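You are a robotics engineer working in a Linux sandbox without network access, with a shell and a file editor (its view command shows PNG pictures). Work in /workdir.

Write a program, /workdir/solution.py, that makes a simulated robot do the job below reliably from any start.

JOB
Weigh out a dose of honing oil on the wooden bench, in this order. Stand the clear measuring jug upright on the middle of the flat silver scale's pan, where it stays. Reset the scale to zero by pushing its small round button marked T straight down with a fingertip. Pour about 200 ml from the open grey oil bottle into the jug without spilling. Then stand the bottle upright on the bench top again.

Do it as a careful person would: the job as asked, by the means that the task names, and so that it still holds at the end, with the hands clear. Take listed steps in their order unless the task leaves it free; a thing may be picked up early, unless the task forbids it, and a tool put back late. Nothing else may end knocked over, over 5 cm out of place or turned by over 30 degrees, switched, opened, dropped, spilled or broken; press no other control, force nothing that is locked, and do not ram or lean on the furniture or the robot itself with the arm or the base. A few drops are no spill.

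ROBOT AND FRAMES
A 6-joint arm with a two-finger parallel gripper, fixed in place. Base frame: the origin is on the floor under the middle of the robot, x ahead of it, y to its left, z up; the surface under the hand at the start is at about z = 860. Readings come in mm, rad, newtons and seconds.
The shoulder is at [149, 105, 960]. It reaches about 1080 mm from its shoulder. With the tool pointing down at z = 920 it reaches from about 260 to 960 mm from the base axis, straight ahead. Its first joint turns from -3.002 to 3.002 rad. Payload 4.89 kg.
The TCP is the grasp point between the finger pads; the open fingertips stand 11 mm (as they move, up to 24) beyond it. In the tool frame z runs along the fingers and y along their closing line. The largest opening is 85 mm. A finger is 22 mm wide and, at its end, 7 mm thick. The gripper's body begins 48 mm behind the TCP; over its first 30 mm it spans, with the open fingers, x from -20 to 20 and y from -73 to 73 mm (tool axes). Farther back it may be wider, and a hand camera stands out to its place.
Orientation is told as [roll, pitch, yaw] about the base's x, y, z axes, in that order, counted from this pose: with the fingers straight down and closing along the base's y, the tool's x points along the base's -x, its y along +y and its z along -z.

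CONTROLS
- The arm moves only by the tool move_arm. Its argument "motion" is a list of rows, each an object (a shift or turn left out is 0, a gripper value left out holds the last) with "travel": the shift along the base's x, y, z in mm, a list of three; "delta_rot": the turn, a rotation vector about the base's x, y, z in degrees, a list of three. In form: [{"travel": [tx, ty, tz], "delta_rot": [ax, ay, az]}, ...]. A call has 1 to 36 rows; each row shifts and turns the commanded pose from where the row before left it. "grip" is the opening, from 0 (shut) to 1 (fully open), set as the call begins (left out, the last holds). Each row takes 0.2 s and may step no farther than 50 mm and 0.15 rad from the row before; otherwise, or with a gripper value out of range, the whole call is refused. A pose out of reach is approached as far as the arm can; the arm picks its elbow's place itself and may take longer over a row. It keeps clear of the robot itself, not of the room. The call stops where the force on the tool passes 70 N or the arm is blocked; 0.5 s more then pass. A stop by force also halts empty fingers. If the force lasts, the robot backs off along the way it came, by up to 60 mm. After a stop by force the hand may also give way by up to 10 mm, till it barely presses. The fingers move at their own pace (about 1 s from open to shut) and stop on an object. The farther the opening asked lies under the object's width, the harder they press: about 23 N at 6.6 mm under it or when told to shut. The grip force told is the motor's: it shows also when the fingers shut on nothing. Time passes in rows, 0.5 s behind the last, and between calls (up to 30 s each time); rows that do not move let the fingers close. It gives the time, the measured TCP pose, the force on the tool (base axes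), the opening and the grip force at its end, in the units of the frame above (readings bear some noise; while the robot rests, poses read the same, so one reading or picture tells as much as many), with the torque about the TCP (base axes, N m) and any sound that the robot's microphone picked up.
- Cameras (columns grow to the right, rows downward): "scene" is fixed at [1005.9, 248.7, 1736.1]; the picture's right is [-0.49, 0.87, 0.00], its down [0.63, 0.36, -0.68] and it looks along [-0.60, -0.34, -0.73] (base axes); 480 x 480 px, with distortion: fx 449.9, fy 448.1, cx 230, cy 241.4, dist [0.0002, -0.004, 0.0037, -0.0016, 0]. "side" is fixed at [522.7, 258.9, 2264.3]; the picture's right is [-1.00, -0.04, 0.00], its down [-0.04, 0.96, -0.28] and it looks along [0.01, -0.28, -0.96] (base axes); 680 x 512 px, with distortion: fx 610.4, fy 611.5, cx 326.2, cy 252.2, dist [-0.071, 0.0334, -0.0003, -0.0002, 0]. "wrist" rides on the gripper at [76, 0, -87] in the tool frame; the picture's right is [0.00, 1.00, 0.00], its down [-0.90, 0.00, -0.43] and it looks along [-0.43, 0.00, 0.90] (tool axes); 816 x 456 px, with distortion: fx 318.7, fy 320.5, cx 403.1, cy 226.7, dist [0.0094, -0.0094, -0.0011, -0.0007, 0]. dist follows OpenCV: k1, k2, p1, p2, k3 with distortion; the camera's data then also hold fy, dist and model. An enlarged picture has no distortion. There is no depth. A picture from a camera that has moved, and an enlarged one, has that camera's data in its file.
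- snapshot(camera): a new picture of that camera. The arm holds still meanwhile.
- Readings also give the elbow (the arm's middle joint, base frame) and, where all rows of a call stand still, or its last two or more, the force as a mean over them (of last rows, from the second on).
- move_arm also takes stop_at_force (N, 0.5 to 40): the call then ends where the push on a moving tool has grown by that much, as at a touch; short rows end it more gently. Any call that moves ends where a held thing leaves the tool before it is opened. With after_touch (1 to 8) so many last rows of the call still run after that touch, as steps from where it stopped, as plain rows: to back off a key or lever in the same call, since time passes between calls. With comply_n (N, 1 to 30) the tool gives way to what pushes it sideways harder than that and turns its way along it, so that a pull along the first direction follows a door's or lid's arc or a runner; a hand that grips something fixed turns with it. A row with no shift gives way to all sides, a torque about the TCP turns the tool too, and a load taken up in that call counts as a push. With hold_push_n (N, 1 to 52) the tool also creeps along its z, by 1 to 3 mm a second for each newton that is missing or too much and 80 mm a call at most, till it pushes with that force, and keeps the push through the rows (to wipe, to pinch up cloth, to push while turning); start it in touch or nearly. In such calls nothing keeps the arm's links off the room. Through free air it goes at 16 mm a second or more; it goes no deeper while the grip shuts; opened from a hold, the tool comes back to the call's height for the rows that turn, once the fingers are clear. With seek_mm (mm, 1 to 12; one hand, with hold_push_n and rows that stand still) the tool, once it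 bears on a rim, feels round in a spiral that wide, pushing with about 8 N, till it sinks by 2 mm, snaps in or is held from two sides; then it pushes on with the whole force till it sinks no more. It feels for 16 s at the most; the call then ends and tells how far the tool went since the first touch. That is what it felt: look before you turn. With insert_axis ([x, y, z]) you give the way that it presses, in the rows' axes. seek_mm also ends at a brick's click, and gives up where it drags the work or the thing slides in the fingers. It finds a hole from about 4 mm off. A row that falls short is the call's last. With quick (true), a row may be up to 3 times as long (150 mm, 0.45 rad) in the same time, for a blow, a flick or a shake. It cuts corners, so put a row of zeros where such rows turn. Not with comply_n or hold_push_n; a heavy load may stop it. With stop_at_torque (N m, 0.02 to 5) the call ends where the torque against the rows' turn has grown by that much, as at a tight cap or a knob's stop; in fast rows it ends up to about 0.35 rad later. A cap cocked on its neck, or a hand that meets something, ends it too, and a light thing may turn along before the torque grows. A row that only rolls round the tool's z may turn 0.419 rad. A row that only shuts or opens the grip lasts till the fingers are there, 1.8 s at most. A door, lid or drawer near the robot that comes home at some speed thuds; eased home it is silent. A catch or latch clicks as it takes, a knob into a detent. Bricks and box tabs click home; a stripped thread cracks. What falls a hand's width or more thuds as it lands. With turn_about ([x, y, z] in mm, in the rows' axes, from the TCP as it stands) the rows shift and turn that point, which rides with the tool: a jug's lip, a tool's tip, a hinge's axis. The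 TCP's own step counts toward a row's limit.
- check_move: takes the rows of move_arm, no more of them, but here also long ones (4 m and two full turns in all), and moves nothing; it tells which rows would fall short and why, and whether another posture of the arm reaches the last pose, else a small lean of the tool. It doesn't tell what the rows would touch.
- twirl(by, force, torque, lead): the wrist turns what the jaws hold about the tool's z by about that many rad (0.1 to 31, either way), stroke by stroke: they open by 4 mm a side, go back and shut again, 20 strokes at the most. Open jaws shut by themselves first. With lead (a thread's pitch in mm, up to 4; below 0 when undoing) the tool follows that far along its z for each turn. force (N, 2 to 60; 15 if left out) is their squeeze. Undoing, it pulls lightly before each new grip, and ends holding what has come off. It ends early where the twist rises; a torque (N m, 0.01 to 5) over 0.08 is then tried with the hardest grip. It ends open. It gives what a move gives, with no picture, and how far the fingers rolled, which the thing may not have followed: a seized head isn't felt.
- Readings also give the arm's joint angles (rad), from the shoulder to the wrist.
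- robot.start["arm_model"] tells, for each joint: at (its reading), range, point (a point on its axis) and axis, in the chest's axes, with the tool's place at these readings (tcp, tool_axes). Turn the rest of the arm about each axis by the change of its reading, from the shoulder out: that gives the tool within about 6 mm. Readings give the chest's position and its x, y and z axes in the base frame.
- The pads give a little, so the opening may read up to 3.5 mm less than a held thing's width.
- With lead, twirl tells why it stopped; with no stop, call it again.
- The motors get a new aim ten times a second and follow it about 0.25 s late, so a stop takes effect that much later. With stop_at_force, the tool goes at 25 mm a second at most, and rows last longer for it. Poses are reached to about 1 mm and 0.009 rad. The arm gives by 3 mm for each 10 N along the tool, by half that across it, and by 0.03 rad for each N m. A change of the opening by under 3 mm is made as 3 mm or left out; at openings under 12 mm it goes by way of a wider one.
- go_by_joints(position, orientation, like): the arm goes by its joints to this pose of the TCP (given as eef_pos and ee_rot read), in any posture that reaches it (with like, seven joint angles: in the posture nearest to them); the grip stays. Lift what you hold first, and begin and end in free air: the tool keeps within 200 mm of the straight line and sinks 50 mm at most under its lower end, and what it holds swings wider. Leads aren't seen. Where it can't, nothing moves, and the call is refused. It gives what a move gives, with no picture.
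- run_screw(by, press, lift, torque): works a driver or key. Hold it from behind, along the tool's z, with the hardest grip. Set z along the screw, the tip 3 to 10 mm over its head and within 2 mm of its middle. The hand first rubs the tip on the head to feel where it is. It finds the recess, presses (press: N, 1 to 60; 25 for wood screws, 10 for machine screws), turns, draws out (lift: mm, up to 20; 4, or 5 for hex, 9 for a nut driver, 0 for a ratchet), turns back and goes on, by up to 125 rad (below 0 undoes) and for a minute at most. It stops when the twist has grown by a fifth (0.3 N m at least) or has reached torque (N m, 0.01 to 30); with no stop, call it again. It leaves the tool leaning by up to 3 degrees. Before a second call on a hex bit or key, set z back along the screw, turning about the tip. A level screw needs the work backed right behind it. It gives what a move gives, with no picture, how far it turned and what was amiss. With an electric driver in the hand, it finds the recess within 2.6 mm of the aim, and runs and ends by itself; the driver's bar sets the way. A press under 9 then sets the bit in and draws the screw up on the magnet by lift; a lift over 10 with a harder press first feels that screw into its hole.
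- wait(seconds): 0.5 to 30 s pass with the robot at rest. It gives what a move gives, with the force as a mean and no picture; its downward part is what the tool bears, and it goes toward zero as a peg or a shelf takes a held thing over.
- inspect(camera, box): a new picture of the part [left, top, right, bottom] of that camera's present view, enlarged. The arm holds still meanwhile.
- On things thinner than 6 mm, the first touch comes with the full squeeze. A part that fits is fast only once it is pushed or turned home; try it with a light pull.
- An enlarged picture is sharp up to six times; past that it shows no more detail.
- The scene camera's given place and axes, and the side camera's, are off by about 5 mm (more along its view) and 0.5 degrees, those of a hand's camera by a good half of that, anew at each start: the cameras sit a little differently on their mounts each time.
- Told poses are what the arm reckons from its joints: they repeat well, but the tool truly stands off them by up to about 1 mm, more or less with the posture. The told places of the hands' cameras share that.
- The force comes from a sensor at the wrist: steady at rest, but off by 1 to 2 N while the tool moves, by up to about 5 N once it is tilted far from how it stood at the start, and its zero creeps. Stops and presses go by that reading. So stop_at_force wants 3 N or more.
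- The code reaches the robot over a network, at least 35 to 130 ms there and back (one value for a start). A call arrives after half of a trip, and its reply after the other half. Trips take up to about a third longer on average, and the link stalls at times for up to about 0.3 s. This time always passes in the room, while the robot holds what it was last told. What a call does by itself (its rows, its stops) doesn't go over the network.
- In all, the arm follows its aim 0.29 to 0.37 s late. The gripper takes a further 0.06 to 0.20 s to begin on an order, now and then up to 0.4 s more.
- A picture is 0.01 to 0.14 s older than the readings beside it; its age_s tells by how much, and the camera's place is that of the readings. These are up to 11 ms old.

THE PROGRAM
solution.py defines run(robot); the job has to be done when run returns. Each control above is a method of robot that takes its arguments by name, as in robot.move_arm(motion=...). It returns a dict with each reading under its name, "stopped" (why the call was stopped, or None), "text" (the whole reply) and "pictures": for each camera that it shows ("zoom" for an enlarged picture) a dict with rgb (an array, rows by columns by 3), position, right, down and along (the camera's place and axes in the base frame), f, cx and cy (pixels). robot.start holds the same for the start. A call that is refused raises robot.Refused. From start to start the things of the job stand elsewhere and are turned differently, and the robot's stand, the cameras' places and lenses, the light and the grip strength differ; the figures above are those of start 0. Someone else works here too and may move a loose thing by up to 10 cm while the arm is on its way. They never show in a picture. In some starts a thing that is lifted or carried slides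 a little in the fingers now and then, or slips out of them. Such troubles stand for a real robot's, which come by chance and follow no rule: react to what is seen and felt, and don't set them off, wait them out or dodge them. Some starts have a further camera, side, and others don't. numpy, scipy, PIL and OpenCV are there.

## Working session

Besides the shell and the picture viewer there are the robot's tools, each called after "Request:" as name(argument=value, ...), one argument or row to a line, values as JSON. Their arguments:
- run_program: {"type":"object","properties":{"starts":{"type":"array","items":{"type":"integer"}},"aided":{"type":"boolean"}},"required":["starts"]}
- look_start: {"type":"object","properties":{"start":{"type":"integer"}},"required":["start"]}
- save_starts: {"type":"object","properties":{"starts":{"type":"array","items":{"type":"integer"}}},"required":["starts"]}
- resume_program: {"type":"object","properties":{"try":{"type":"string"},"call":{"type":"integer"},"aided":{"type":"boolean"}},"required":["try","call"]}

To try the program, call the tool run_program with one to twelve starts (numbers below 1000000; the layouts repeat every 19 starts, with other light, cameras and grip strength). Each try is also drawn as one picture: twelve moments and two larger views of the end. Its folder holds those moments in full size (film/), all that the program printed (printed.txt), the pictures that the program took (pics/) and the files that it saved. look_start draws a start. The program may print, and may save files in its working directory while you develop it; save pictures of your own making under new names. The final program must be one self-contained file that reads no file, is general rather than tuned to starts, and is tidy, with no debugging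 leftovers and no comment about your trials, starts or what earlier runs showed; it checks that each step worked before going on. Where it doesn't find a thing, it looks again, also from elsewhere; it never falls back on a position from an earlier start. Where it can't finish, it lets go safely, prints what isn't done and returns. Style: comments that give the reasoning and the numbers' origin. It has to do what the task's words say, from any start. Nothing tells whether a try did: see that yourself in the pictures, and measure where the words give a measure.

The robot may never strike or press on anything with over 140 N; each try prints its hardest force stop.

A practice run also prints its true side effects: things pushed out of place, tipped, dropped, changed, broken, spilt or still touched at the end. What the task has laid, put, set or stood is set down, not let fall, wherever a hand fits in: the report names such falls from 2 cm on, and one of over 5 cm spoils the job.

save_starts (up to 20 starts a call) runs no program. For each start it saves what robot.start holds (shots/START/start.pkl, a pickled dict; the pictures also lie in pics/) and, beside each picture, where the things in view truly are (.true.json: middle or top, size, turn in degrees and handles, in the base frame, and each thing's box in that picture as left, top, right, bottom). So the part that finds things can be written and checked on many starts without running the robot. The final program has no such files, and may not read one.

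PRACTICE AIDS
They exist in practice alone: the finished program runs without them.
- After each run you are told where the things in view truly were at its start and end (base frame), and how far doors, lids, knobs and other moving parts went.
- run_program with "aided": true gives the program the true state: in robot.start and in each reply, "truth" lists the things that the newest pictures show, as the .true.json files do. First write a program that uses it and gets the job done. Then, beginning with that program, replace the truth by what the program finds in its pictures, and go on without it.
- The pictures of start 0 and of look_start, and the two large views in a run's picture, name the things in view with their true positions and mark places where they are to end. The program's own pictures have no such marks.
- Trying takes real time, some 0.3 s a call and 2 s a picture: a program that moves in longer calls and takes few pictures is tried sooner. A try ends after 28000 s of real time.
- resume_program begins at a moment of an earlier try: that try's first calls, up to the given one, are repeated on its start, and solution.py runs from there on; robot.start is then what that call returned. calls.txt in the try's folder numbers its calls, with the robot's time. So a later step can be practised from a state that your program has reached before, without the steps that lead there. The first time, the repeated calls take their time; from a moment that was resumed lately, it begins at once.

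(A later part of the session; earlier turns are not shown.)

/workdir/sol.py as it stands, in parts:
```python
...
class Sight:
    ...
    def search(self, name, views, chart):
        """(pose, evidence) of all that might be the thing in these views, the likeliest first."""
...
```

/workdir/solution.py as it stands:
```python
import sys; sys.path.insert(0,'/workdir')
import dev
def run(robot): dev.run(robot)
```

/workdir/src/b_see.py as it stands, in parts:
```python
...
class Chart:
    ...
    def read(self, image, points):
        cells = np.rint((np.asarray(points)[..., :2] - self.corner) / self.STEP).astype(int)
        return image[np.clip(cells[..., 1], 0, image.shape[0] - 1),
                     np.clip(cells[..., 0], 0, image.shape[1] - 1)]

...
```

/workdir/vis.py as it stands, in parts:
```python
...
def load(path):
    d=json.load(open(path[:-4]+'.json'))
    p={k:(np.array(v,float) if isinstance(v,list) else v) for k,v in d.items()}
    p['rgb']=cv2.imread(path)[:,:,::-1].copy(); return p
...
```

Request:
run_program(
  starts=[206,220,221,222,223,224],
  aided=true,
)

```text
start 206: the program ran to its end; ended at 369 s after 333 calls; force stops 0; side effects: none; picture: runs/024_start206/film.png
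truly, at the start (base frame, mm): measuring jug middle [564.0, -468.0, 932.0], turned 80.0 degrees; parts scale pan top [718.0, -133.0, 878.0], turned -90.0 degrees; parts scale tare button middle [614.0, -188.0, 879.0], slid to -0.0 (shut 0.0, open 2.0); honing oil bottle middle [490.0, -45.0, 971.0], turned -41.0 degrees; checking bench top top [790.0, -80.0, 860.0], turned 90.0 degrees
truly, at the end (base frame, mm): measuring jug middle [728.0, -143.0, 950.0], turned -43.0 degrees; parts scale pan top [718.0, -133.0, 878.0], turned -90.0 degrees; parts scale tare button middle [614.0, -188.0, 879.0], slid to -0.0 (shut 0.0, open 2.0); honing oil bottle middle [517.0, -80.0, 971.0], turned -124.0 degrees; checking bench top top [790.0, -80.0, 860.0], turned 90.0 degrees; gauge plunger middle [953.0, -80.0, 1056.0], slid to -0.0 (shut 0.0, open 28.0); parts scale middle [700.0, -133.0, 869.0], turned -90.0 degrees; honed gear blank middle [741.0, 102.0, 884.0], turned 110.0 degrees; honed gear blank middle [839.0, 102.0, 884.0], turned -20.0 degrees; green peg tray middle [790.0, -415.0, 893.0], turned -90.0 degrees
truly, parts that move: parts scale tare button slides from 0 (shut) to 2 (open) mm: -0 at the start, -0 to -0 on the way, -0 at the end; gauge plunger slides from 0 (shut) to 28 (open) mm: -0 at the start, -0 to -0 on the way, -0 at the end; top bench drawer slides from 0 (shut) to 420 (open) mm: 0 at the start, 0 to 0 on the way, 0 at the end; demagnetiser switch turns from 0 (shut) to 90 (open) degrees: 0 at the start, 0 to 0 on the way, 0 at the end
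DONE 182
robot time 368.5 calls 333 real 864 cpu 15 offset [-2.72 -5.01  4.5 ]
{'move_arm': (160, 609), 'snapshot': (94, 129), 'inspect': (79, 113)}

start 220: the program ran to its end; ended at 299 s after 225 calls; force stops 0; side effects: none; picture: runs/024_start220/film.png
truly, at the start (base frame, mm): measuring jug middle [489.0, -581.0, 932.0], turned -169.0 degrees; parts scale pan top [645.0, -180.0, 878.0], turned -90.0 degrees; parts scale tare button middle [541.0, -235.0, 879.0], slid to -0.0 (shut 0.0, open 2.0); honing oil bottle middle [528.0, 79.0, 971.0], turned -88.0 degrees; checking bench top top [790.0, -180.0, 860.0], turned 90.0 degrees
truly, at the end (base frame, mm): measuring jug middle [655.0, -190.0, 950.0], turned -43.0 degrees; parts scale pan top [645.0, -180.0, 878.0], turned -90.0 degrees; parts scale tare button middle [541.0, -235.0, 879.0], slid to -0.0 (shut 0.0, open 2.0); honing oil bottle middle [459.0, -87.0, 971.0], turned -122.0 degrees; checking bench top top [790.0, -180.0, 860.0], turned 90.0 degrees; parts scale middle [627.0, -180.0, 869.0], turned -90.0 degrees; gauge plunger middle [953.0, -180.0, 1056.0], slid to -0.0 (shut 0.0, open 28.0); honed gear blank middle [668.0, 55.0, 884.0], turned 110.0 degrees; honed gear blank middle [766.0, 55.0, 884.0], turned -20.0 degrees
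truly, parts that move: parts scale tare button slides from 0 (shut) to 2 (open) mm: -0 at the start, -0 to -0 on the way, -0 at the end; gauge plunger slides from 0 (shut) to 28 (open) mm: -0 at the start, -0 to -0 on the way, -0 at the end; top bench drawer slides from 0 (shut) to 420 (open) mm: 0 at the start, 0 to 0 on the way, 0 at the end
DONE 178
robot time 298.1 calls 225 real 716 cpu 12 offset [5.16 3.59 0.  ]
{'move_arm': (117, 507), 'snapshot': (58, 105), 'inspect': (50, 94)}

start 221: the program ran to its end; ended at 338 s after 267 calls; force stops 0; side effects: none; picture: runs/024_start221/film.png
truly, at the start (base frame, mm): measuring jug middle [526.0, -508.0, 932.0], turned -154.0 degrees; parts scale pan top [768.0, -241.0, 878.0], turned -90.0 degrees; parts scale tare button middle [664.0, -296.0, 879.0], slid to -0.0 (shut 0.0, open 2.0); honing oil bottle middle [605.0, -75.0, 971.0], turned 170.0 degrees; checking bench top top [840.0, -180.0, 860.0], turned 90.0 degrees
truly, at the end (base frame, mm): measuring jug middle [778.0, -251.0, 950.0], turned -44.0 degrees; parts scale pan top [768.0, -241.0, 878.0], turned -90.0 degrees; parts scale tare button middle [664.0, -296.0, 879.0], slid to -0.0 (shut 0.0, open 2.0); honing oil bottle middle [581.0, -170.0, 971.0], turned -124.0 degrees; checking bench top top [840.0, -180.0, 860.0], turned 90.0 degrees; gauge plunger middle [1003.0, -180.0, 1056.0], slid to -0.0 (shut 0.0, open 28.0); parts scale middle [750.0, -241.0, 869.0], turned -90.0 degrees; honed gear blank middle [791.0, -6.0, 884.0], turned 110.0 degrees; honed gear blank middle [889.0, -6.0, 884.0], turned -20.0 degrees; green peg tray middle [840.0, -515.0, 893.0], turned -90.0 degrees
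truly, parts that move: parts scale tare button slides from 0 (shut) to 2 (open) mm: -0 at the start, -0 to -0 on the way, -0 at the end; gauge plunger slides from 0 (shut) to 28 (open) mm: -0 at the start, -0 to -0 on the way, -0 at the end; top bench drawer slides from 0 (shut) to 420 (open) mm: 0 at the start, 0 to 0 on the way, 0 at the end; demagnetiser switch turns from 0 (shut) to 90 (open) degrees: 0 at the start, 0 to 0 on the way, 0 at the end
DONE 180
robot time 338.0 calls 267 real 748 cpu 13 offset [-2.82  5.03  6.  ]
{'move_arm': (138, 551), 'snapshot': (70, 97), 'inspect': (59, 89)}

start 222: the program ran to its end; ended at 320 s after 263 calls; force stops 0; side effects: none; picture: runs/024_start222/film.png
truly, at the start (base frame, mm): measuring jug middle [455.0, -530.0, 932.0], turned -67.0 degrees; parts scale pan top [792.0, -180.0, 878.0], turned -90.0 degrees; parts scale tare button middle [688.0, -235.0, 879.0], slid to -0.0 (shut 0.0, open 2.0); honing oil bottle middle [633.0, 210.0, 971.0], turned 80.0 degrees; checking bench top top [790.0, -180.0, 860.0], turned 90.0 degrees
truly, at the end (base frame, mm): measuring jug middle [800.0, -190.0, 950.0], turned -42.0 degrees; parts scale pan top [792.0, -180.0, 878.0], turned -90.0 degrees; parts scale tare button middle [688.0, -235.0, 879.0], slid to -0.0 (shut 0.0, open 2.0); honing oil bottle middle [596.0, -120.0, 971.0], turned 53.0 degrees; checking bench top top [790.0, -180.0, 860.0], turned 90.0 degrees; gauge plunger middle [953.0, -180.0, 1056.0], slid to -0.0 (shut 0.0, open 28.0); parts scale middle [774.0, -180.0, 869.0], turned -90.0 degrees; honed gear blank middle [815.0, 55.0, 884.0], turned 110.0 degrees; honed gear blank middle [913.0, 55.0, 884.0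], turned -20.0 degrees
truly, parts that move: parts scale tare button slides from 0 (shut) to 2 (open) mm: -0 at the start, -0 to -0 on the way, -0 at the end; gauge plunger slides from 0 (shut) to 28 (open) mm: -0 at the start, -0 to -0 on the way, -0 at the end; top bench drawer slides from 0 (shut) to 420 (open) mm: 0 at the start, 0 to 0 on the way, 0 at the end; demagnetiser switch turns from 0 (shut) to 90 (open) degrees: 0 at the start, 0 to 0 on the way, 0 at the end
DONE 183
robot time 320.0 calls 263 real 813 cpu 14 offset [-2.5  -2.03 -1.5 ]
{'move_arm': (129, 585), 'snapshot': (73, 110), 'inspect': (61, 105)}

start 223: the program ran to its end; ended at 420 s after 363 calls; force stops 0; side effects: none; picture: runs/024_start223/film.png
truly, at the start (base frame, mm): measuring jug middle [559.0, -133.0, 932.0], turned 116.0 degrees; parts scale pan top [816.0, -130.0, 878.0], turned -90.0 degrees; parts scale tare button middle [712.0, -185.0, 879.0], slid to -0.0 (shut 0.0, open 2.0); honing oil bottle middle [719.0, 96.0, 971.0], turned 112.0 degrees; checking bench top top [840.0, -130.0, 860.0], turned 90.0 degrees
truly, at the end (base frame, mm): measuring jug middle [827.0, -140.0, 950.0], turned -43.0 degrees; parts scale pan top [816.0, -130.0, 878.0], turned -90.0 degrees; parts scale tare button middle [712.0, -185.0, 879.0], slid to -0.0 (shut 0.0, open 2.0); honing oil bottle middle [623.0, -73.0, 971.0], turned 54.0 degrees; checking bench top top [840.0, -130.0, 860.0], turned 90.0 degrees; gauge plunger middle [1003.0, -130.0, 1056.0], slid to -0.0 (shut 0.0, open 28.0); parts scale middle [798.0, -130.0, 869.0], turned -90.0 degrees; honed gear blank middle [839.0, 105.0, 884.0], turned 110.0 degrees; honed gear blank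 middle [937.0, 105.0, 884.0], turned -20.0 degrees
truly, parts that move: parts scale tare button slides from 0 (shut) to 2 (open) mm: -0 at the start, -0 to -0 on the way, -0 at the end; gauge plunger slides from 0 (shut) to 28 (open) mm: -0 at the start, -0 to -0 on the way, -0 at the end; demagnetiser switch turns from 0 (shut) to 90 (open) degrees: 0 at the start, 0 to 0 on the way, 0 at the end
DONE 183
robot time 419.6 calls 363 real 1023 cpu 17 offset [ 3.17  2.04 -1.5 ]
{'move_arm': (177, 731), 'snapshot': (101, 150), 'inspect': (85, 129)}

start 224: the program ran to its end; ended at 245 s after 185 calls; force stops 0; side effects: none; picture: runs/024_start224/film.png
truly, at the start (base frame, mm): measuring jug middle [501.0, -456.0, 932.0], turned -128.0 degrees; parts scale pan top [743.0, -80.0, 878.0], turned -90.0 degrees; parts scale tare button middle [639.0, -135.0, 879.0], slid to -0.0 (shut 0.0, open 2.0); honing oil bottle middle [391.0, 73.0, 971.0], turned 70.0 degrees; checking bench top top [740.0, -80.0, 860.0], turned 90.0 degrees
truly, at the end (base frame, mm): measuring jug middle [753.0, -90.0, 950.0], turned -44.0 degrees; parts scale pan top [743.0, -80.0, 878.0], turned -90.0 degrees; parts scale tare button middle [639.0, -135.0, 879.0], slid to -0.0 (shut 0.0, open 2.0); honing oil bottle middle [548.0, -21.0, 971.0], turned 54.0 degrees; checking bench top top [740.0, -80.0, 860.0], turned 90.0 degrees; gauge plunger middle [903.0, -80.0, 1056.0], slid to -0.0 (shut 0.0, open 28.0); parts scale middle [725.0, -80.0, 869.0], turned -90.0 degrees; honed gear blank middle [766.0, 155.0, 884.0], turned 110.0 degrees; honed gear blank middle [864.0, 155.0, 884.0], turned -20.0 degrees
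truly, parts that move: parts scale tare button slides from 0 (shut) to 2 (open) mm: -0 at the start, -0 to -0 on the way, -0 at the end; gauge plunger slides from 0 (shut) to 28 (open) mm: -0 at the start, -0 to -0 on the way, -0 at the end; top bench drawer slides from 0 (shut) to 420 (open) mm: 0 at the start, 0 to 0 on the way, 0 at the end; demagnetiser switch turns from 0 (shut) to 90 (open) degrees: 0 at the start, 0 to 0 on the way, 0 at the end
DONE 180
robot time 244.5 calls 185 real 640 cpu 11 offset [-0.36 -1.51  1.5 ]
{'move_arm': (93, 448), 'snapshot': (50, 94), 'inspect': (42, 89)}
```

```bash
cd /workdir && cat > story.sh <<'EOF'
#!/bin/bash
# one-line story of a run
for d in "$@"; do python - "$d" <<'PY'
import sys,re,numpy as np
o=[]; held=0
for l in open(sys.argv[1]+'/log.txt'):
    w=l.split(); e=None
    if w[0].isdigit():
        who=w[1]; st='stopped' in l
        if who.startswith('grip<take'): e='|JUG' if 'place_jug' in who or 'nudge' in who or float(l.split('gap ')[1].split()[0])<10 else '|SIDE' if 'pour_once' in who else '|NECK'
        elif 'click' in l and 'press' in who: e='|click'
        elif st and who.startswith('follow<press'): e='|press-stop'
        elif st and 'carry' in who: e='carry-stop'
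        elif who.startswith('grip<set_down'):
            m=re.findall(r'(jug|tle) \[.*?\] tilt (\S+) foot (\S+)',prev)
            if m and (float(m[0][1])>2 or abs(float(m[0][2])-860)>3 and abs(float(m[0][2])-878)>3): e=f'down(tilt {m[0][1]} foot {m[0][2]})'
        elif 'survey' in who and int(w[0])>8 and 'follow' in who: e='survey'
        if 'left the tool' in l: e=(e or '')+'LEFT'
        if 'thud' in l: e=(e or '')+'THUD'
        prev=l
    elif w[0]=='still' and 'False' in l: e='|moved-'+w[1]
    elif w[0]=='under': e=f'u{w[1]}'+('' if w[2]=='True' else '!')
    elif w[0]=='nudged': e='NUDGED'
    elif w[0]=='look' and '-> None' in l: e='lost-'+w[1]
    elif w[0]=='fit_held':
        v=np.array(l.split('[')[1].split(']')[0].split(),float)
        if 'seated' in last and np.linalg.norm(v)>7: e=f'h{np.linalg.norm(v):.0f}'
    elif w[0]=='read_display':
        if 'weigh' in last or 'None' in l: e=w[1].strip('(,')+'g'
    if w[0].isdigit(): last=w[1]
    if e and (not o or o[-1]!=e): o.append(e)
print(sys.argv[1][5:],' '.join(o))
PY
done
EOF
chmod +x story.sh; ./story.sh runs/024_*
```

```text
024_start206 |JUG |press-stop |JUG |click 0g |NECK 0g |SIDE u0.33 Noneg 0g |SIDE u0.33 Noneg 0g |SIDE u0.34 Noneg 182g
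024_start220 |JUG NUDGED |press-stop |JUG |click 0g |NECK 0g |SIDE u0.41 178g
024_start221 |JUG |click 0g |NECK 0g |JUG NUDGED |SIDE u0.05! |JUG 0g |click 0g |SIDE u0.4 h13 h11 h13 down(tilt 7 foot 858.0) 180g
024_start222 |JUG |click 0g |SIDE u0.39 h9 h11 h24 |JUG NUDGED |JUG 0g |click 0g |SIDE u0.39 down(tilt 4 foot 859.0) 183g
024_start223 |JUG |click 0g |NECK 0g |JUG NUDGED |SIDE u0.04! |JUG 0g |click 0g |SIDE u0.34 h13 h11 h13 h11 h13 h11 h14 104g |SIDE u0.44 down(tilt 4 foot 859.0) 183g
024_start224 |JUG |click 0g |SIDE u0.35 down(tilt 3 foot 859.0) |JUG NUDGED |JUG 180g
```

```bash
cd /workdir && grep read_display runs/024_start206/log.txt | sed 's/ *read_display //; s/, .tilt.,//' | tr '\n' ' ' | cut -c1-1100; echo; python - <<'EOF'
import pickle,cv2,numpy as np,re
P=pickle.load(open('/workdir/runs/024_start206/pics.pkl','rb'))
reads=re.findall(r'read_display \((\w+), .tilt., ([\d.]+)',open('/workdir/runs/024_start206/log.txt').read())
Z=[(i,p) for i,(who,p,T,rd) in enumerate(P) if 'display' in who]
k=[n for n,r in enumerate(reads) if r[0]=='None' and float(r[1])>62]
sel=[k[0]-1,k[0],k[2]]
ims=[cv2.resize(Z[n][1]['rgb'],(int(300*Z[n][1]['rgb'].shape[1]/Z[n][1]['rgb'].shape[0]),300)) for n in sel]; print([reads[n] for n in sel])
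cv2.imwrite('/workdir/v/a.png',np.hstack(ims)[...,::-1])
EOF
python - <<'EOF'
import glob,re
for d in sorted(glob.glob('/workdir/runs/02[0234]_*')):
    L=open(d+'/log.txt').read().split('\n'); 
    for i,l in enumerate(L):
        if 'grip<take<pour_once' in l:
            seg=[]
            for m in L[i+1:]:
                if 'grip<set_down' in m: break
                seg.append(m)
            H=[[float(x) for x in m.split('[')[1].split(']')[0].split()] for m in seg if 'fit_held' in m]
            if len(H)<3: continue
            lift=[m for m in seg if 'carry' in m][0]; w=float(re.search(r'F \[.*?, .*?, (.*?)\]',L[i-1]).group(1))-float(re.search(r'F \[.*?, .*?, (.*?)\]',lift).group(1))
            last=[m for m in seg if 'tle [' in m][-1]
            print(d[14:].replace('start',''),'grip',l.split('gap ')[1].split()[1],'w %.1f'%w,'seat' if 'stopped' in L[i-1] else 'FREE',re.search(r'tle (\[.*?\])',l).group(1),H[0][1],'rise',H[2][1],'max',max(h[1] for h in H[1:]),'end tilt',last.split('tilt ')[1].split()[0])
EOF
```

```text
(0 60.2) (0 60.5) (None 54.7) (9 57.1) (0 57.9) (0 60.1) (0 61.9) (0 60.7) (0 62.4) (0 61.2) (0 62.7) (0 60.6) (None 54.9) (9 57.1) (0 58.2) (0 60.0) (0 62.1) (0 60.6) (0 62.3) (0 61.2) (0 62.9) (0 60.5) (None 54.8) (None 57.3) (0 58.9) (0 60.9) (0 63.3) (0 64.6) (0 67.3) (0 68.7) (0 71.2) (0 72.8) (2 74.9) (15 76.2) (30 77.1) (45 77.3) (58 78.3) (73 78.8) (90 79.7) (106 80.1) (122 80.9) (138 81.6) (155 81.9) (169 82.2) (180 82.6) (182 60.4) 

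020_0 grip 22.5 w 9.3 seat [16. -0. 14.] 0.0 rise 0.0 max 2.0 end tilt 0
020_12 grip 20.7 w 9.4 seat [15. -0. 14.] 2.0 rise 2.0 max 2.0 end tilt 0
020_13 grip 24.8 w 9.4 seat [15.  0. 13.] -2.0 rise 0.0 max 2.0 end tilt 1
020_14 grip 35.2 w 11.0 FREE [15. -0. 13.] 2.0 rise 0.0 max 2.0 end tilt 0
020_15 grip 43.5 w 12.1 FREE [16. -1. 13.] 4.0 rise 0.0 max 2.0 end tilt 0
020_16 grip 26.7 w 10.0 seat [16. -1. 14.] 2.0 rise 0.0 max 2.0 end tilt 0
020_17 grip 22.1 w 10.5 seat [16. -0. 14.] 0.0 rise 2.0 max 2.0 end tilt 1
020_18 grip 37.7 w 10.0 FREE [15. -0. 13.] 6.0 rise 0.0 max 2.0 end tilt 0
022_190 grip 24.9 w 10.1 seat [16.  0. 14.] 0.0 rise 2.0 max 2.0 end tilt 0
022_191 grip 27.7 w 9.1 seat [15. -0. 14.] 2.0 rise -2.0 max 2.0 end tilt 0
022_192 grip 19.9 w 9.9 seat [14.  0. 13.] 4.0 rise 0.0 max 2.0 end tilt 1
022_193 grip 39.6 w 9.1 seat [16.  0. 14.] 4.0 rise 0.0 max 2.0 end tilt 5
022_194 grip 41.9 w 9.6 seat [15. -0. 13.] 0.0 rise 2.0 max 22.0 end tilt 0
022_194 grip 41.7 w 8.7 seat [16.  0. 13.] 0.0 rise 0.0 max 2.0 end tilt 0
022_195 grip 25.9 w 10.1 seat [14.  0. 15.] 2.0 rise 2.0 max 22.0 end tilt 0
022_195 grip 25.4 w 8.0 seat [15.  0. 15.] 0.0 rise 10.0 max 16.0 end tilt 7
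022_195 grip 25.9 w 7.7 seat [15. -0. 15.] 0.0 rise 8.0 max 12.0 end tilt 5
022_196 grip 31.7 w 9.1 seat [16. -0. 14.] 0.0 rise 0.0 max 2.0 end tilt 0
022_197 grip 38.9 w 8.8 seat [16. -0. 13.] 2.0 rise 2.0 max 2.0 end tilt 0
023_200 grip 42.4 w 9.9 seat [16.  0. 14.] 2.0 rise 0.0 max 0.0 end tilt 1
023_201 grip 31.9 w 9.7 seat [15.  0. 15.] 0.0 rise 2.0 max 6.0 end tilt 2
023_202 grip 30.0 w 8.9 seat [15.  0. 13.] 0.0 rise 0.0 max 2.0 end tilt 0
023_203 grip 20.9 w 10.1 seat [15. -1. 15.] 2.0 rise 2.0 max 2.0 end tilt 4
023_204 grip 32.8 w 10.2 seat [16. -1. 13.] 2.0 rise 0.0 max 0.0 end tilt 0
023_205 grip 34.0 w 9.5 seat [14.  0. 14.] 0.0 rise 0.0 max 2.0 end tilt 1
023_207 grip 36.9 w 9.7 seat [15. -1. 14.] 2.0 rise 2.0 max 2.0 end tilt 0
023_208 grip 27.1 w 9.7 seat [14.  0. 14.] 2.0 rise 8.0 max 10.0 end tilt 8
023_209 grip 29.8 w 9.5 seat [16. -0. 14.] 0.0 rise 0.0 max 2.0 end tilt 2
023_210 grip 37.7 w 9.8 seat [15.  1. 14.] 2.0 rise 0.0 max 2.0 end tilt 3
023_211 grip 31.2 w 8.9 seat [16. -2. 17.] 2.0 rise 0.0 max 2.0 end tilt 0
024_206 grip 30.6 w 9.8 seat [15.  0. 14.] 0.0 rise 0.0 max 2.0 end tilt 1
024_206 grip 31.4 w 9.5 seat [15. -0. 14.] 2.0 rise 0.0 max 2.0 end tilt 1
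024_206 grip 30.8 w 10.9 FREE [15. -0. 13.] 2.0 rise 0.0 max 2.0 end tilt 0
024_220 grip 40.8 w 9.5 seat [14.  0. 16.] 2.0 rise -2.0 max 0.0 end tilt 0
024_221 grip 35.1 w 9.7 seat [16. -1. 17.] 0.0 rise 12.0 max 12.0 end tilt 7
024_222 grip 29.3 w 9.6 seat [16.  0. 14.] 0.0 rise 8.0 max 24.0 end tilt 2
024_222 grip 28.6 w 11.7 FREE [15.  1. 13.] 0.0 rise 0.0 max 2.0 end tilt 4
024_223 grip 36.7 w 11.8 FREE [16. -0. 13.] 2.0 rise 10.0 max 12.0 end tilt 1
024_223 grip 36.9 w 9.5 seat [14.  0. 13.] 4.0 rise 0.0 max 2.0 end tilt 4
024_224 grip 40.1 w 10.6 FREE [15.  0. 13.] 2.0 rise 2.0 max 2.0 end tilt 3Traceback (most recent call last):
  File "<stdin>", line 6, in <module>
IndexError: list index out of range
```

View /workdir/v/a.png

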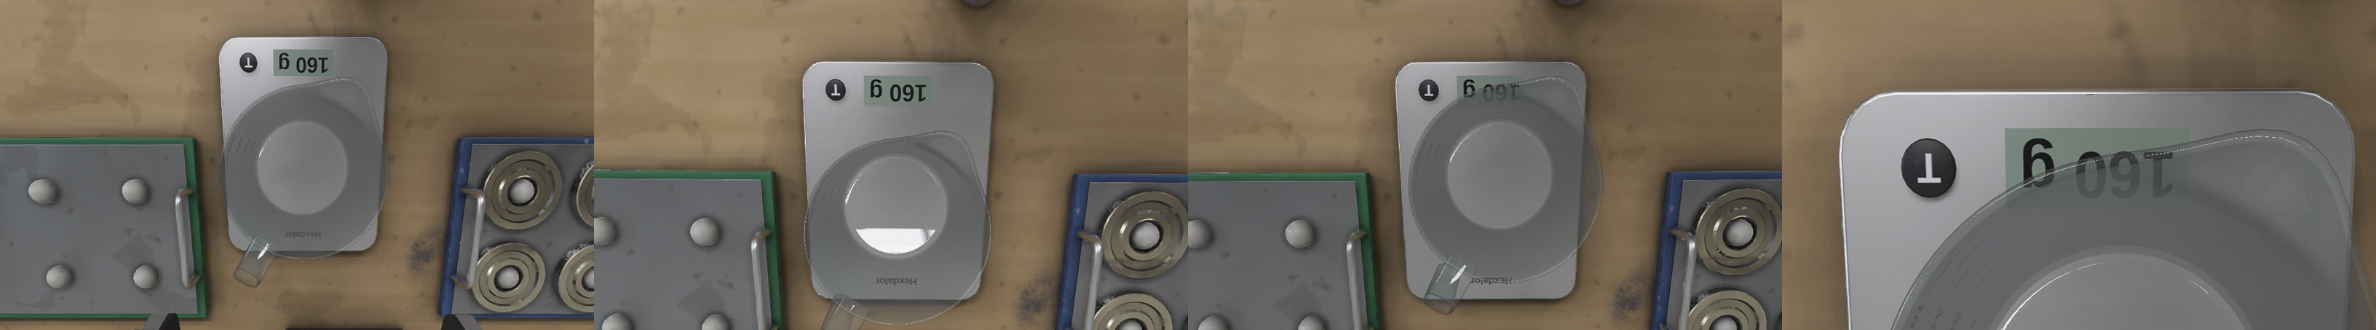

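```bash
cd /workdir && ls && wc -l src/* && cat build.py && cat faults.json
```

```text
__pycache__
build.py
collect.py
collect2.py
data.py
dev.py
dev_wrapper.py
devlib.py
digits.py
disp.py
faults.json
final_v1.py
inc.sh
kin.py
lay.py
m1.py
mont.py
pics
replay.py
runs
s2.py
s3.py
search1.py
shots
sol.py
solution.py
src
src_v1
src_v2
start0
story.sh
summ.py
t1.py
t10.py
t11.py
t12.py
t13.py
t14.py
t15.py
t16.py
t17.py
t18.py
t19.py
t2.py
t20.py
t21.py
t22.py
t23.py
t24.py
t25.py
t26.py
t27.py
t28.py
t29.py
t3.py
t30.py
t31.py
t32.py
t33.py
t34.py
t35.py
t36.py
t37.py
t38.py
t39.py
t4.py
t5.py
t6.py
t7.py
t8.py
t9.py
v
vis.py
  147 src/a_head.py
  326 src/b_see.py
   56 src/c_read.py
  182 src/d_arm.py
  151 src/e_plan.py
  168 src/f_sight.py
  344 src/g_job.py
 1374 total
import glob,sys
s=''.join(open(f).read() for f in sorted(glob.glob('/workdir/src/*.py'))).rstrip()+'\n'
open('/workdir/sol.py','w').write(s)
if 'final' in sys.argv: open('/workdir/solution.py','w').write(s)
{"220": ["nudge", "press", -30, -12], "221": ["nudge", "pour", -28, 10], "222": ["nudge", "end", 20, 25], "223": ["nudge", "pour", 10, 30], "224": ["nudge", "end", -30, -5]}
```

```bash
cd /workdir && cat src/g_job.py
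```

```text
# ------------------------------------------------------------------------------------------------
# The job
# ------------------------------------------------------------------------------------------------
DOSE = 200 * DENSITY           # g
DOSE_TOLERANCE = 12.0          # g
GRAMS_PER_DEGREE = 21.0        # what one more degree of tilt lets out in the end
MOST_SLIDE = 14.0              # in the fingers; up to here the lip stays well inside the jug's rim

# A way to hold a thing: its outline, the gaps that the fingers read with it, the opening to come
# and go with, how far back along the fingers the hand is clear of it, the change of force (N) that
# tells that it touches something, the least weight (N) that shows when it is lifted, and the bare
# bench that it needs round it to be left somewhere. The jug's 1.6 N are lost in the sensor's error.
Hold = collections.namedtuple('Hold', 'thing outline gaps opening stand_off touch weight room')
RIM_HOLD = Hold('jug', JUG_PRINT, (2.0, 9.0), 0.5, 67.0, 3.5, -np.inf, 4.0)
NECK_HOLD = Hold('bottle', BOTTLE_PRINT, (28.0, 42.0), 1.0, 65.0, 6.5, 4.0, 4.0)
SIDE_HOLD = Hold('bottle', BOTTLE_PRINT, (50.0, 64.0), 1.0, 85.0, 6.5, 4.0, 22.0)
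OTHER = {'jug': 'bottle', 'bottle': 'jug'}


class Job:
    def __init__(self, robot):
        self.robot = robot
        self.arm = Arm(robot)
        self.sight = Sight(robot, self.arm)
        self.poses = self.sight.poses
        self.grams = 0               # of oil in the jug
        self.idle_force = 0.0        # the upward force that the empty hand read at the last grasp
        self.sag = 0.0               # how much lower the held thing may hang than it was taken
        self.to_do = ['the jug on the pan', 'the reset of the scale', 'the dose of oil']

    # ---- What is in the way ----

    def skin(self, name):
        pose = self.poses[name]
        if name == 'bottle':
            return placed(BOTTLE_SKIN[::7], pose, BENCH)
        return placed(JUG_SKIN, pose, self.sight.level(pose))

    def ground(self, obstacle):
        return Ground(self.sight.chart, self.sight.free, self.poses['scale'], self.poses['bottle'],
                      self.skin(obstacle))

    # ---- Holding things. A way is a list of the tool's frames while the thing is carried. ----

    def holds(self, hold):
        return hold.gaps[0] < self.arm.gap < hold.gaps[1]

    def take(self, hold, tool):
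        """Comes to the grasp along the fingers, feeling its way, and shuts them. False if the
        thing isn't where it was seen."""
        arm, ready = self.arm, backed_off(tool, hold.stand_off)
        # From the side, the hand goes down next to the bottle: look before that, and low down.
        for z in (CRUISE, ready[2, 3] + 35) if hold is SIDE_HOLD else (ready[2, 3],):
            arm.travel(shifted(ready, (z - ready[2, 3]) * UP), grip=hold.opening)
            if not self.sight.still_there(hold.thing):
                return False
        if hold is SIDE_HOLD:
            arm.follow([ready])
        self.idle_force, self.sag = arm.upward_force, 0.0
        # From the side, the palm has to touch the bottle, or that would swing round the small pads.
        arm.follow([backed_off(tool, -3.0 if hold is SIDE_HOLD else 0.0)], 5.0, stop_at_force=5.0)
        if np.linalg.norm(arm.tool[:3, 3] - tool[:3, 3]) > 7:
            arm.follow([ready], step=15.0)
            return False
        arm.grip(0.0)
        return True

    def carry(self, hold, way):
        """Lifts the thing to the way's first frame and takes it to the last; True if it got there.
        A thing that slips comes down on the bench while still between the fingers. Then its weight
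        goes or its foot drags, and that change of force stops the hand before it is pulled over."""
        def bears():
            return self.holds(hold) and self.idle_force - self.arm.upward_force > hold.weight

        way = [shifted(tool, self.sag * UP) for tool in way]
        # The sensor's error changes as the hand turns; within a short leg that can't stop it.
        legs = (self.arm.follow(way[k:k + 8], swing=5.0, stop_at_force=hold.touch) and bears()
                for k in range(1, len(way), 8))
        if self.holds(hold) and self.arm.follow(way[:1], step=8.0) and bears() and all(legs):
            return True
        self.sag += CARRY
        return False

    def way_to_rest(self, hold, grasp, way):
        """The part of the way from the hand to the nearest place where the thing can be left: on
        bare bench or well on the pan, with room for the hand to withdraw, or else at the start."""
        ground, obstacle = self.ground(OTHER[hold.thing]), self.skin(OTHER[hold.thing])
        here = nearest(way, self.arm.tool)
        for k in sorted(range(len(way)), key=lambda k: abs(k - here)):
            pose = pose_of(way[k] @ np.linalg.inv(grasp))
            fits = (ground.room(hold.outline, pose) > hold.room
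                    or apart(pose, self.poses['scale']) < 30)
            left = standing(pose, self.sight.level(pose)) @ grasp
            clear = backed_off(left, hold.stand_off)
            if k == 0 or fits and feasible([left, clear, overhead(clear)], obstacle):
                return way[here:k + 1] if k > here else way[k:here + 1][::-1]

    def set_down(self, hold, grasp, way):
        """Takes the thing along the way to where it can be left, lowers it till it stands, and
        lets go. If it has slipped out, the hand just withdraws."""
        arm = self.arm
        for _ in range(2):
            rest = self.way_to_rest(hold, grasp, way)
            if len(rest) == 1 or self.carry(hold, rest):
                break
        thing = arm.tool @ np.linalg.inv(grasp)
        self.poses[hold.thing] = pose_of(thing)
        # The force is watched all the way down, as the thing may hang lower than it was taken.
        height = thing[2, 3] - self.sight.level(pose_of(thing))
        if self.holds(hold) and height > 3:
            if arm.shift(-max(height - 7, 1.0) * UP, step=4.0, stop_at_force=hold.touch):
                arm.shift(-32 * UP, step=2.0, stop_at_force=hold.touch)
        arm.grip(hold.opening)
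        arm.follow([backed_off(arm.tool, hold.stand_off)], step=15.0)

    def move(self, hold, grasp, way):
        """One attempt to stand a thing at the end of the way."""
        pose = self.poses[hold.thing]
        if self.take(hold, standing(pose, self.sight.level(pose)) @ grasp):
            try:
                if self.carry(hold, way):
                    way = way[-1:]
            finally:
                self.set_down(hold, grasp, way)

    # ---- The jug ----

    def plan_jug(self):
        """The grasp and the way to the middle of the pan. There the handle points to a far
        corner, so that neither it nor the spout is in the way of the button or of the bottle."""
        jug, scale = self.poses['jug'], self.poses['scale']
        ground, bottle = self.ground('bottle'), self.skin('bottle')
        foot = standing(jug, self.sight.level(jug))
        options = []
        for handle, dislike in ((-45, 0), (-60, 20), (-30, 20), (75, 300)):
            swing = wrap(scale[2] + handle - jug[2])
            for total in (swing, swing - 360 * np.sign(swing)):
                routes = ground.routes(JUG_PRINT, jug, at(scale, jug[2] + total), CARRY)
                options += [(cost + dislike, route) for cost, route in routes]
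        for _, route in sorted(options, key=lambda option: option[0]):
            end = standing(pose_of(route[-1]), PAN)
            # About a quarter turn from the handle, the wall is clear of both handle and spout.
            for around, side, yaw in itertools.product((90, 70, 110, 50, 130), (-1, 1), (-90, 90)):
                grasp = rim_grasp(side * around, side * yaw)
                way = [pose @ grasp for pose in (foot, *route, end)]
                if feasible([overhead(way[0]), *way, overhead(way[-1])], bottle, 20.0, 0.05):
                    return grasp, way[1:-1]
        raise Failed('there is no way to carry the jug to the scale')

    def place_jug(self):
        """Sees to it that the jug stands on the middle of the pan; True if it did so already.
        The first look allows more, lest an error of sight cause a needless move."""
        self.sight.floor = jug_floor(self.grams)
        for attempt in range(8):
            jug, limit = self.sight.locate('jug'), 10 if attempt else 15
            if self.sight.level(jug) == PAN and apart(jug, self.sight.locate('scale')) < limit:
                return attempt == 0
            self.move(RIM_HOLD, *self.plan_jug())
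        raise Failed('the jug does not stand on the middle of the pan')

    # ---- The scale ----

    def plan_press(self):
        """The tool with its shut fingertips on the button, or None if there is no room for it."""
        scale = self.poses['scale']
        top = placed(BUTTON, scale, PAN) + SHUT_TIPS * UP
        obstacles = np.vstack([self.skin('jug'), self.skin('bottle')])
        # The hand's narrow side faces the jug, which is only 60 mm from the button.
        facing = bearing(at(scale, 0) - top)
        for offset, yaw in itertools.product((1, 5), (0, -20, 20, -40, 40)):
            touch = frame(turn_z(facing + yaw) @ DOWNWARD, top - offset * toward(facing))
            if feasible([overhead(touch), touch], obstacles, margin=6.0):
                return touch
        return None

    def press(self, touch):
        arm = self.arm
        arm.travel(shifted(touch, 150 * UP), grip=0.0)
        # The hand passes close to the jug, which someone may have moved meanwhile.
        if arm.follow([shifted(touch, 6 * UP)], step=5.0, stop_at_force=4.0):
            # The button clicks at about 2 N and bottoms at 4 N.
            rows = [dict(travel=[0, 0, -1.0])] * 14 + [dict(travel=[0, 0, 6.0])] * 2
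            arm.reading = self.robot.move_arm(motion=rows, stop_at_force=4.0, after_touch=2)
        arm.follow([shifted(touch, 170 * UP)], step=25.0)

    def tare(self):
        for _ in range(5):
            touch = self.plan_press()
            if touch is None:
                # The hand reaches 112 mm from the button, and the bottle 63 mm from its middle.
                self.move(NECK_HOLD, *self.plan_turn(self.ground('jug'), from_button=180.0))
            else:
                self.press(touch)
                if self.place_jug() and self.sight.weigh() <= 1:
                    return
            self.sight.locate('bottle')
        raise Failed('the scale does not go to zero')

    # ---- The bottle ----

    def plan_pour(self, bottle, ground, spare=0.0):
        """For the bottle standing at that pose: the tool at the grasp, the way to the jug, and the
        pour. None if the arm can't do that. `spare` asks for room for errors."""
        obstacle = self.skin('jug')
        limits = dict(margin=15.0 + 10 * spare, slack=0.08 * spare)
        start = standing(bottle, BENCH) @ SIDE_GRASP
        ready = backed_off(start, SIDE_HOLD.stand_off)
        if not feasible([start, ready, overhead(ready)], obstacle, **limits):
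            return None
        for direction in POUR_DIRECTIONS:
            pour = Pour(self.poses['jug'], self.poses['scale'][2] + direction)
            if not feasible([pour.tool(tilt) for tilt in pour.tilts], obstacle):
                continue
            for heading in (55, 65, 45, 80):
                goal = pour.foot(bottle[2] + wrap(heading - bottle[2]))
                for _, route in ground.routes(BOTTLE_PRINT, bottle, goal, CARRY):
                    way = [pose @ SIDE_GRASP for pose in route]
                    if feasible([start, *way, *pour.rise(way[-1])], obstacle, **limits):
                        return start, way, pour
        return None

    def plan_turn(self, ground, from_button=0.0):
        """The grasp on the neck and the way to a free place and a heading from which the bottle
        can be poured."""
        bottle, scale, obstacle = self.poses['bottle'], self.poses['scale'], self.skin('jug')
        foot = Pour(self.poses['jug'], scale[2] + POUR_DIRECTIONS[0]).foot(60.0)
        shifts = itertools.product(range(-240, 241, 20), range(-300, 301, 20),
                                   (50, 65, 80, 95, 115, 135))
        places = np.array(list(shifts)) + at(bottle, 0)
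        aside = np.linalg.norm((places - placed(BUTTON, scale, PAN))[:, :2], axis=1) >= from_button
        places = places[aside & (ground.room(BOTTLE_PRINT, places) > SIDE_HOLD.room)]
        # What counts is the whole way that it is carried: there, then to the jug and back.
        costs = (1.5 * np.linalg.norm((places - bottle)[:, :2], axis=1)
                 + np.linalg.norm(places - foot, axis=1))
        for place in places[np.argsort(costs)][:600]:
            if self.plan_pour(place, ground, spare=1.0) is None:
                continue
            goal = at(place, bottle[2] + wrap(place[2] - bottle[2], 180.0))
            routes = ground.routes(BOTTLE_PRINT, bottle, goal, CARRY - 6)
            for (_, route), grasp in itertools.product(routes, NECK_GRASPS):
                poses = standing(bottle, BENCH), *route, standing(goal, BENCH)
                way = [pose @ grasp for pose in poses]
                if feasible([overhead(way[0]), *way, overhead(way[-1])], obstacle, slack=0.05):
                    return grasp, way[1:-1]
        raise Failed('there is no place from which the bottle could be poured')

    def tip(self, way):
        return self.holds(SIDE_HOLD) and self.arm.follow(way, step=20.0, swing=5.0)

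    def dose(self, pour, seated):
        """Tips the bottle by the display till the dose is in. It leaves off early if the display
        can't be read, the bottle moves in the fingers or nothing more comes."""
        arm = self.arm
        tilt, flow, misses = FIRST_TILT, 0.0, 0
        before, then = self.grams, arm.reading['time_s'] - 1.0
        while misses < 3 and seated():
            grams, now = self.sight.display(), arm.reading['time_s']
            # The weight can only grow, and no faster than the neck lets the oil out.
            if grams is not None and -3 <= grams - self.grams <= 70 * (now - then):
                flow = (grams - self.grams) / (now - then)
                self.grams, then, misses = grams, now, 0
                # The stream's push on the scale is just what still arrives after tipping back.
                left = DOSE - grams
                # The next reading is a second away: stop now if that would be farther off.
                if left < 0.5 * flow + 0.5 or (tilt == LAST_TILT and flow < 1):
                    return
                if grams < before + 2:
                    # Nothing runs yet. Its start shows two steps late, so go by what is missing.
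                    step = np.clip(left / 60, 0.6, 2.0)
                else:
                    # Make up for what ran out, and steer toward a flow that dwindles near the end.
                    wanted = np.clip(left / 3, 4.0, 16.0)
                    step = (0.8 * flow + 1.5 * (wanted - flow)) / GRAMS_PER_DEGREE
            elif tilt < CLEAR_TILT:
                step = 2.0
            else:
                step, misses = -1.5, misses + 1
            tilt = float(np.clip(tilt + step, FIRST_TILT, LAST_TILT))
            if not self.tip([pour.tool(tilt)]):
                return

    def pour_once(self, start, way, pour):
        """One attempt to take the bottle to the jug, pour what is missing, and stand it again."""
        if not self.take(SIDE_HOLD, start):
            return
        tipping = []
        try:
            usual = fit_held(self.sight.wide())

            def seated():
                if np.linalg.norm(fit_held(self.sight.wide(), usual) - usual) > MOST_SLIDE:
                    self.sag = CARRY
                return self.sag == 0

            if self.carry(SIDE_HOLD, way) and seated():
                tipping = pour.rise(way[-1])
                if self.tip(tipping) and self.sight.jug_under_bottle():
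                    self.dose(pour, seated)
        finally:
            if tipping:
                tipping += [pour.tool(tilt) for tilt in pour.tilts[1:]]
                back = tipping[:max(nearest(tipping, self.arm.tool), 1)][::-1]
                self.tip([shifted(tool, self.sag * UP) for tool in back])
            self.set_down(SIDE_HOLD, SIDE_GRASP, way)

    def pour_oil(self):
        self.sight.locate('bottle')
        for _ in range(12):
            ground = self.ground('jug')
            plans = (self.plan_pour(self.poses['bottle'] + flip * UP, ground) for flip in (0, 180))
            plan = next((plan for plan in plans if plan is not None), None)
            if plan is None:
                self.move(NECK_HOLD, *self.plan_turn(ground))
            else:
                self.pour_once(*plan)
            self.sight.locate('bottle')                  # this also shows that it stands upright
            undisturbed = self.place_jug()
            self.grams = self.sight.weigh()
            if self.grams > DOSE + DOSE_TOLERANCE:
                raise Failed(f'the jug holds {self.grams} g of oil instead of {DOSE:.0f} g')
            if self.grams > DOSE - DOSE_TOLERANCE:
                return
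            if self.grams <= 1 and not undisturbed:      # stood anew while empty: reset anew
                self.tare()
        raise Failed(f'the jug holds only {self.grams} g of oil')

    def run(self):
        self.sight.calibrate()
        self.sight.locate('bottle')
        for step in (self.place_jug, self.tare, self.pour_oil):
            step()
            del self.to_do[0]


def run(robot):
    job = Job(robot)
    try:
        job.run()
        print(f'Done: the jug holds {job.grams} g of oil, and the bottle stands on the bench.')
    except (Failed, robot.Refused) as reason:
        print(f"Not done: {', '.join(job.to_do)}. The reason: {reason}.")
        # What was held has been set down by now; what remains is to take the hand clear.
        with contextlib.suppress(Failed, robot.Refused):
            job.arm.follow([overhead(job.arm.tool)], step=20.0)
```

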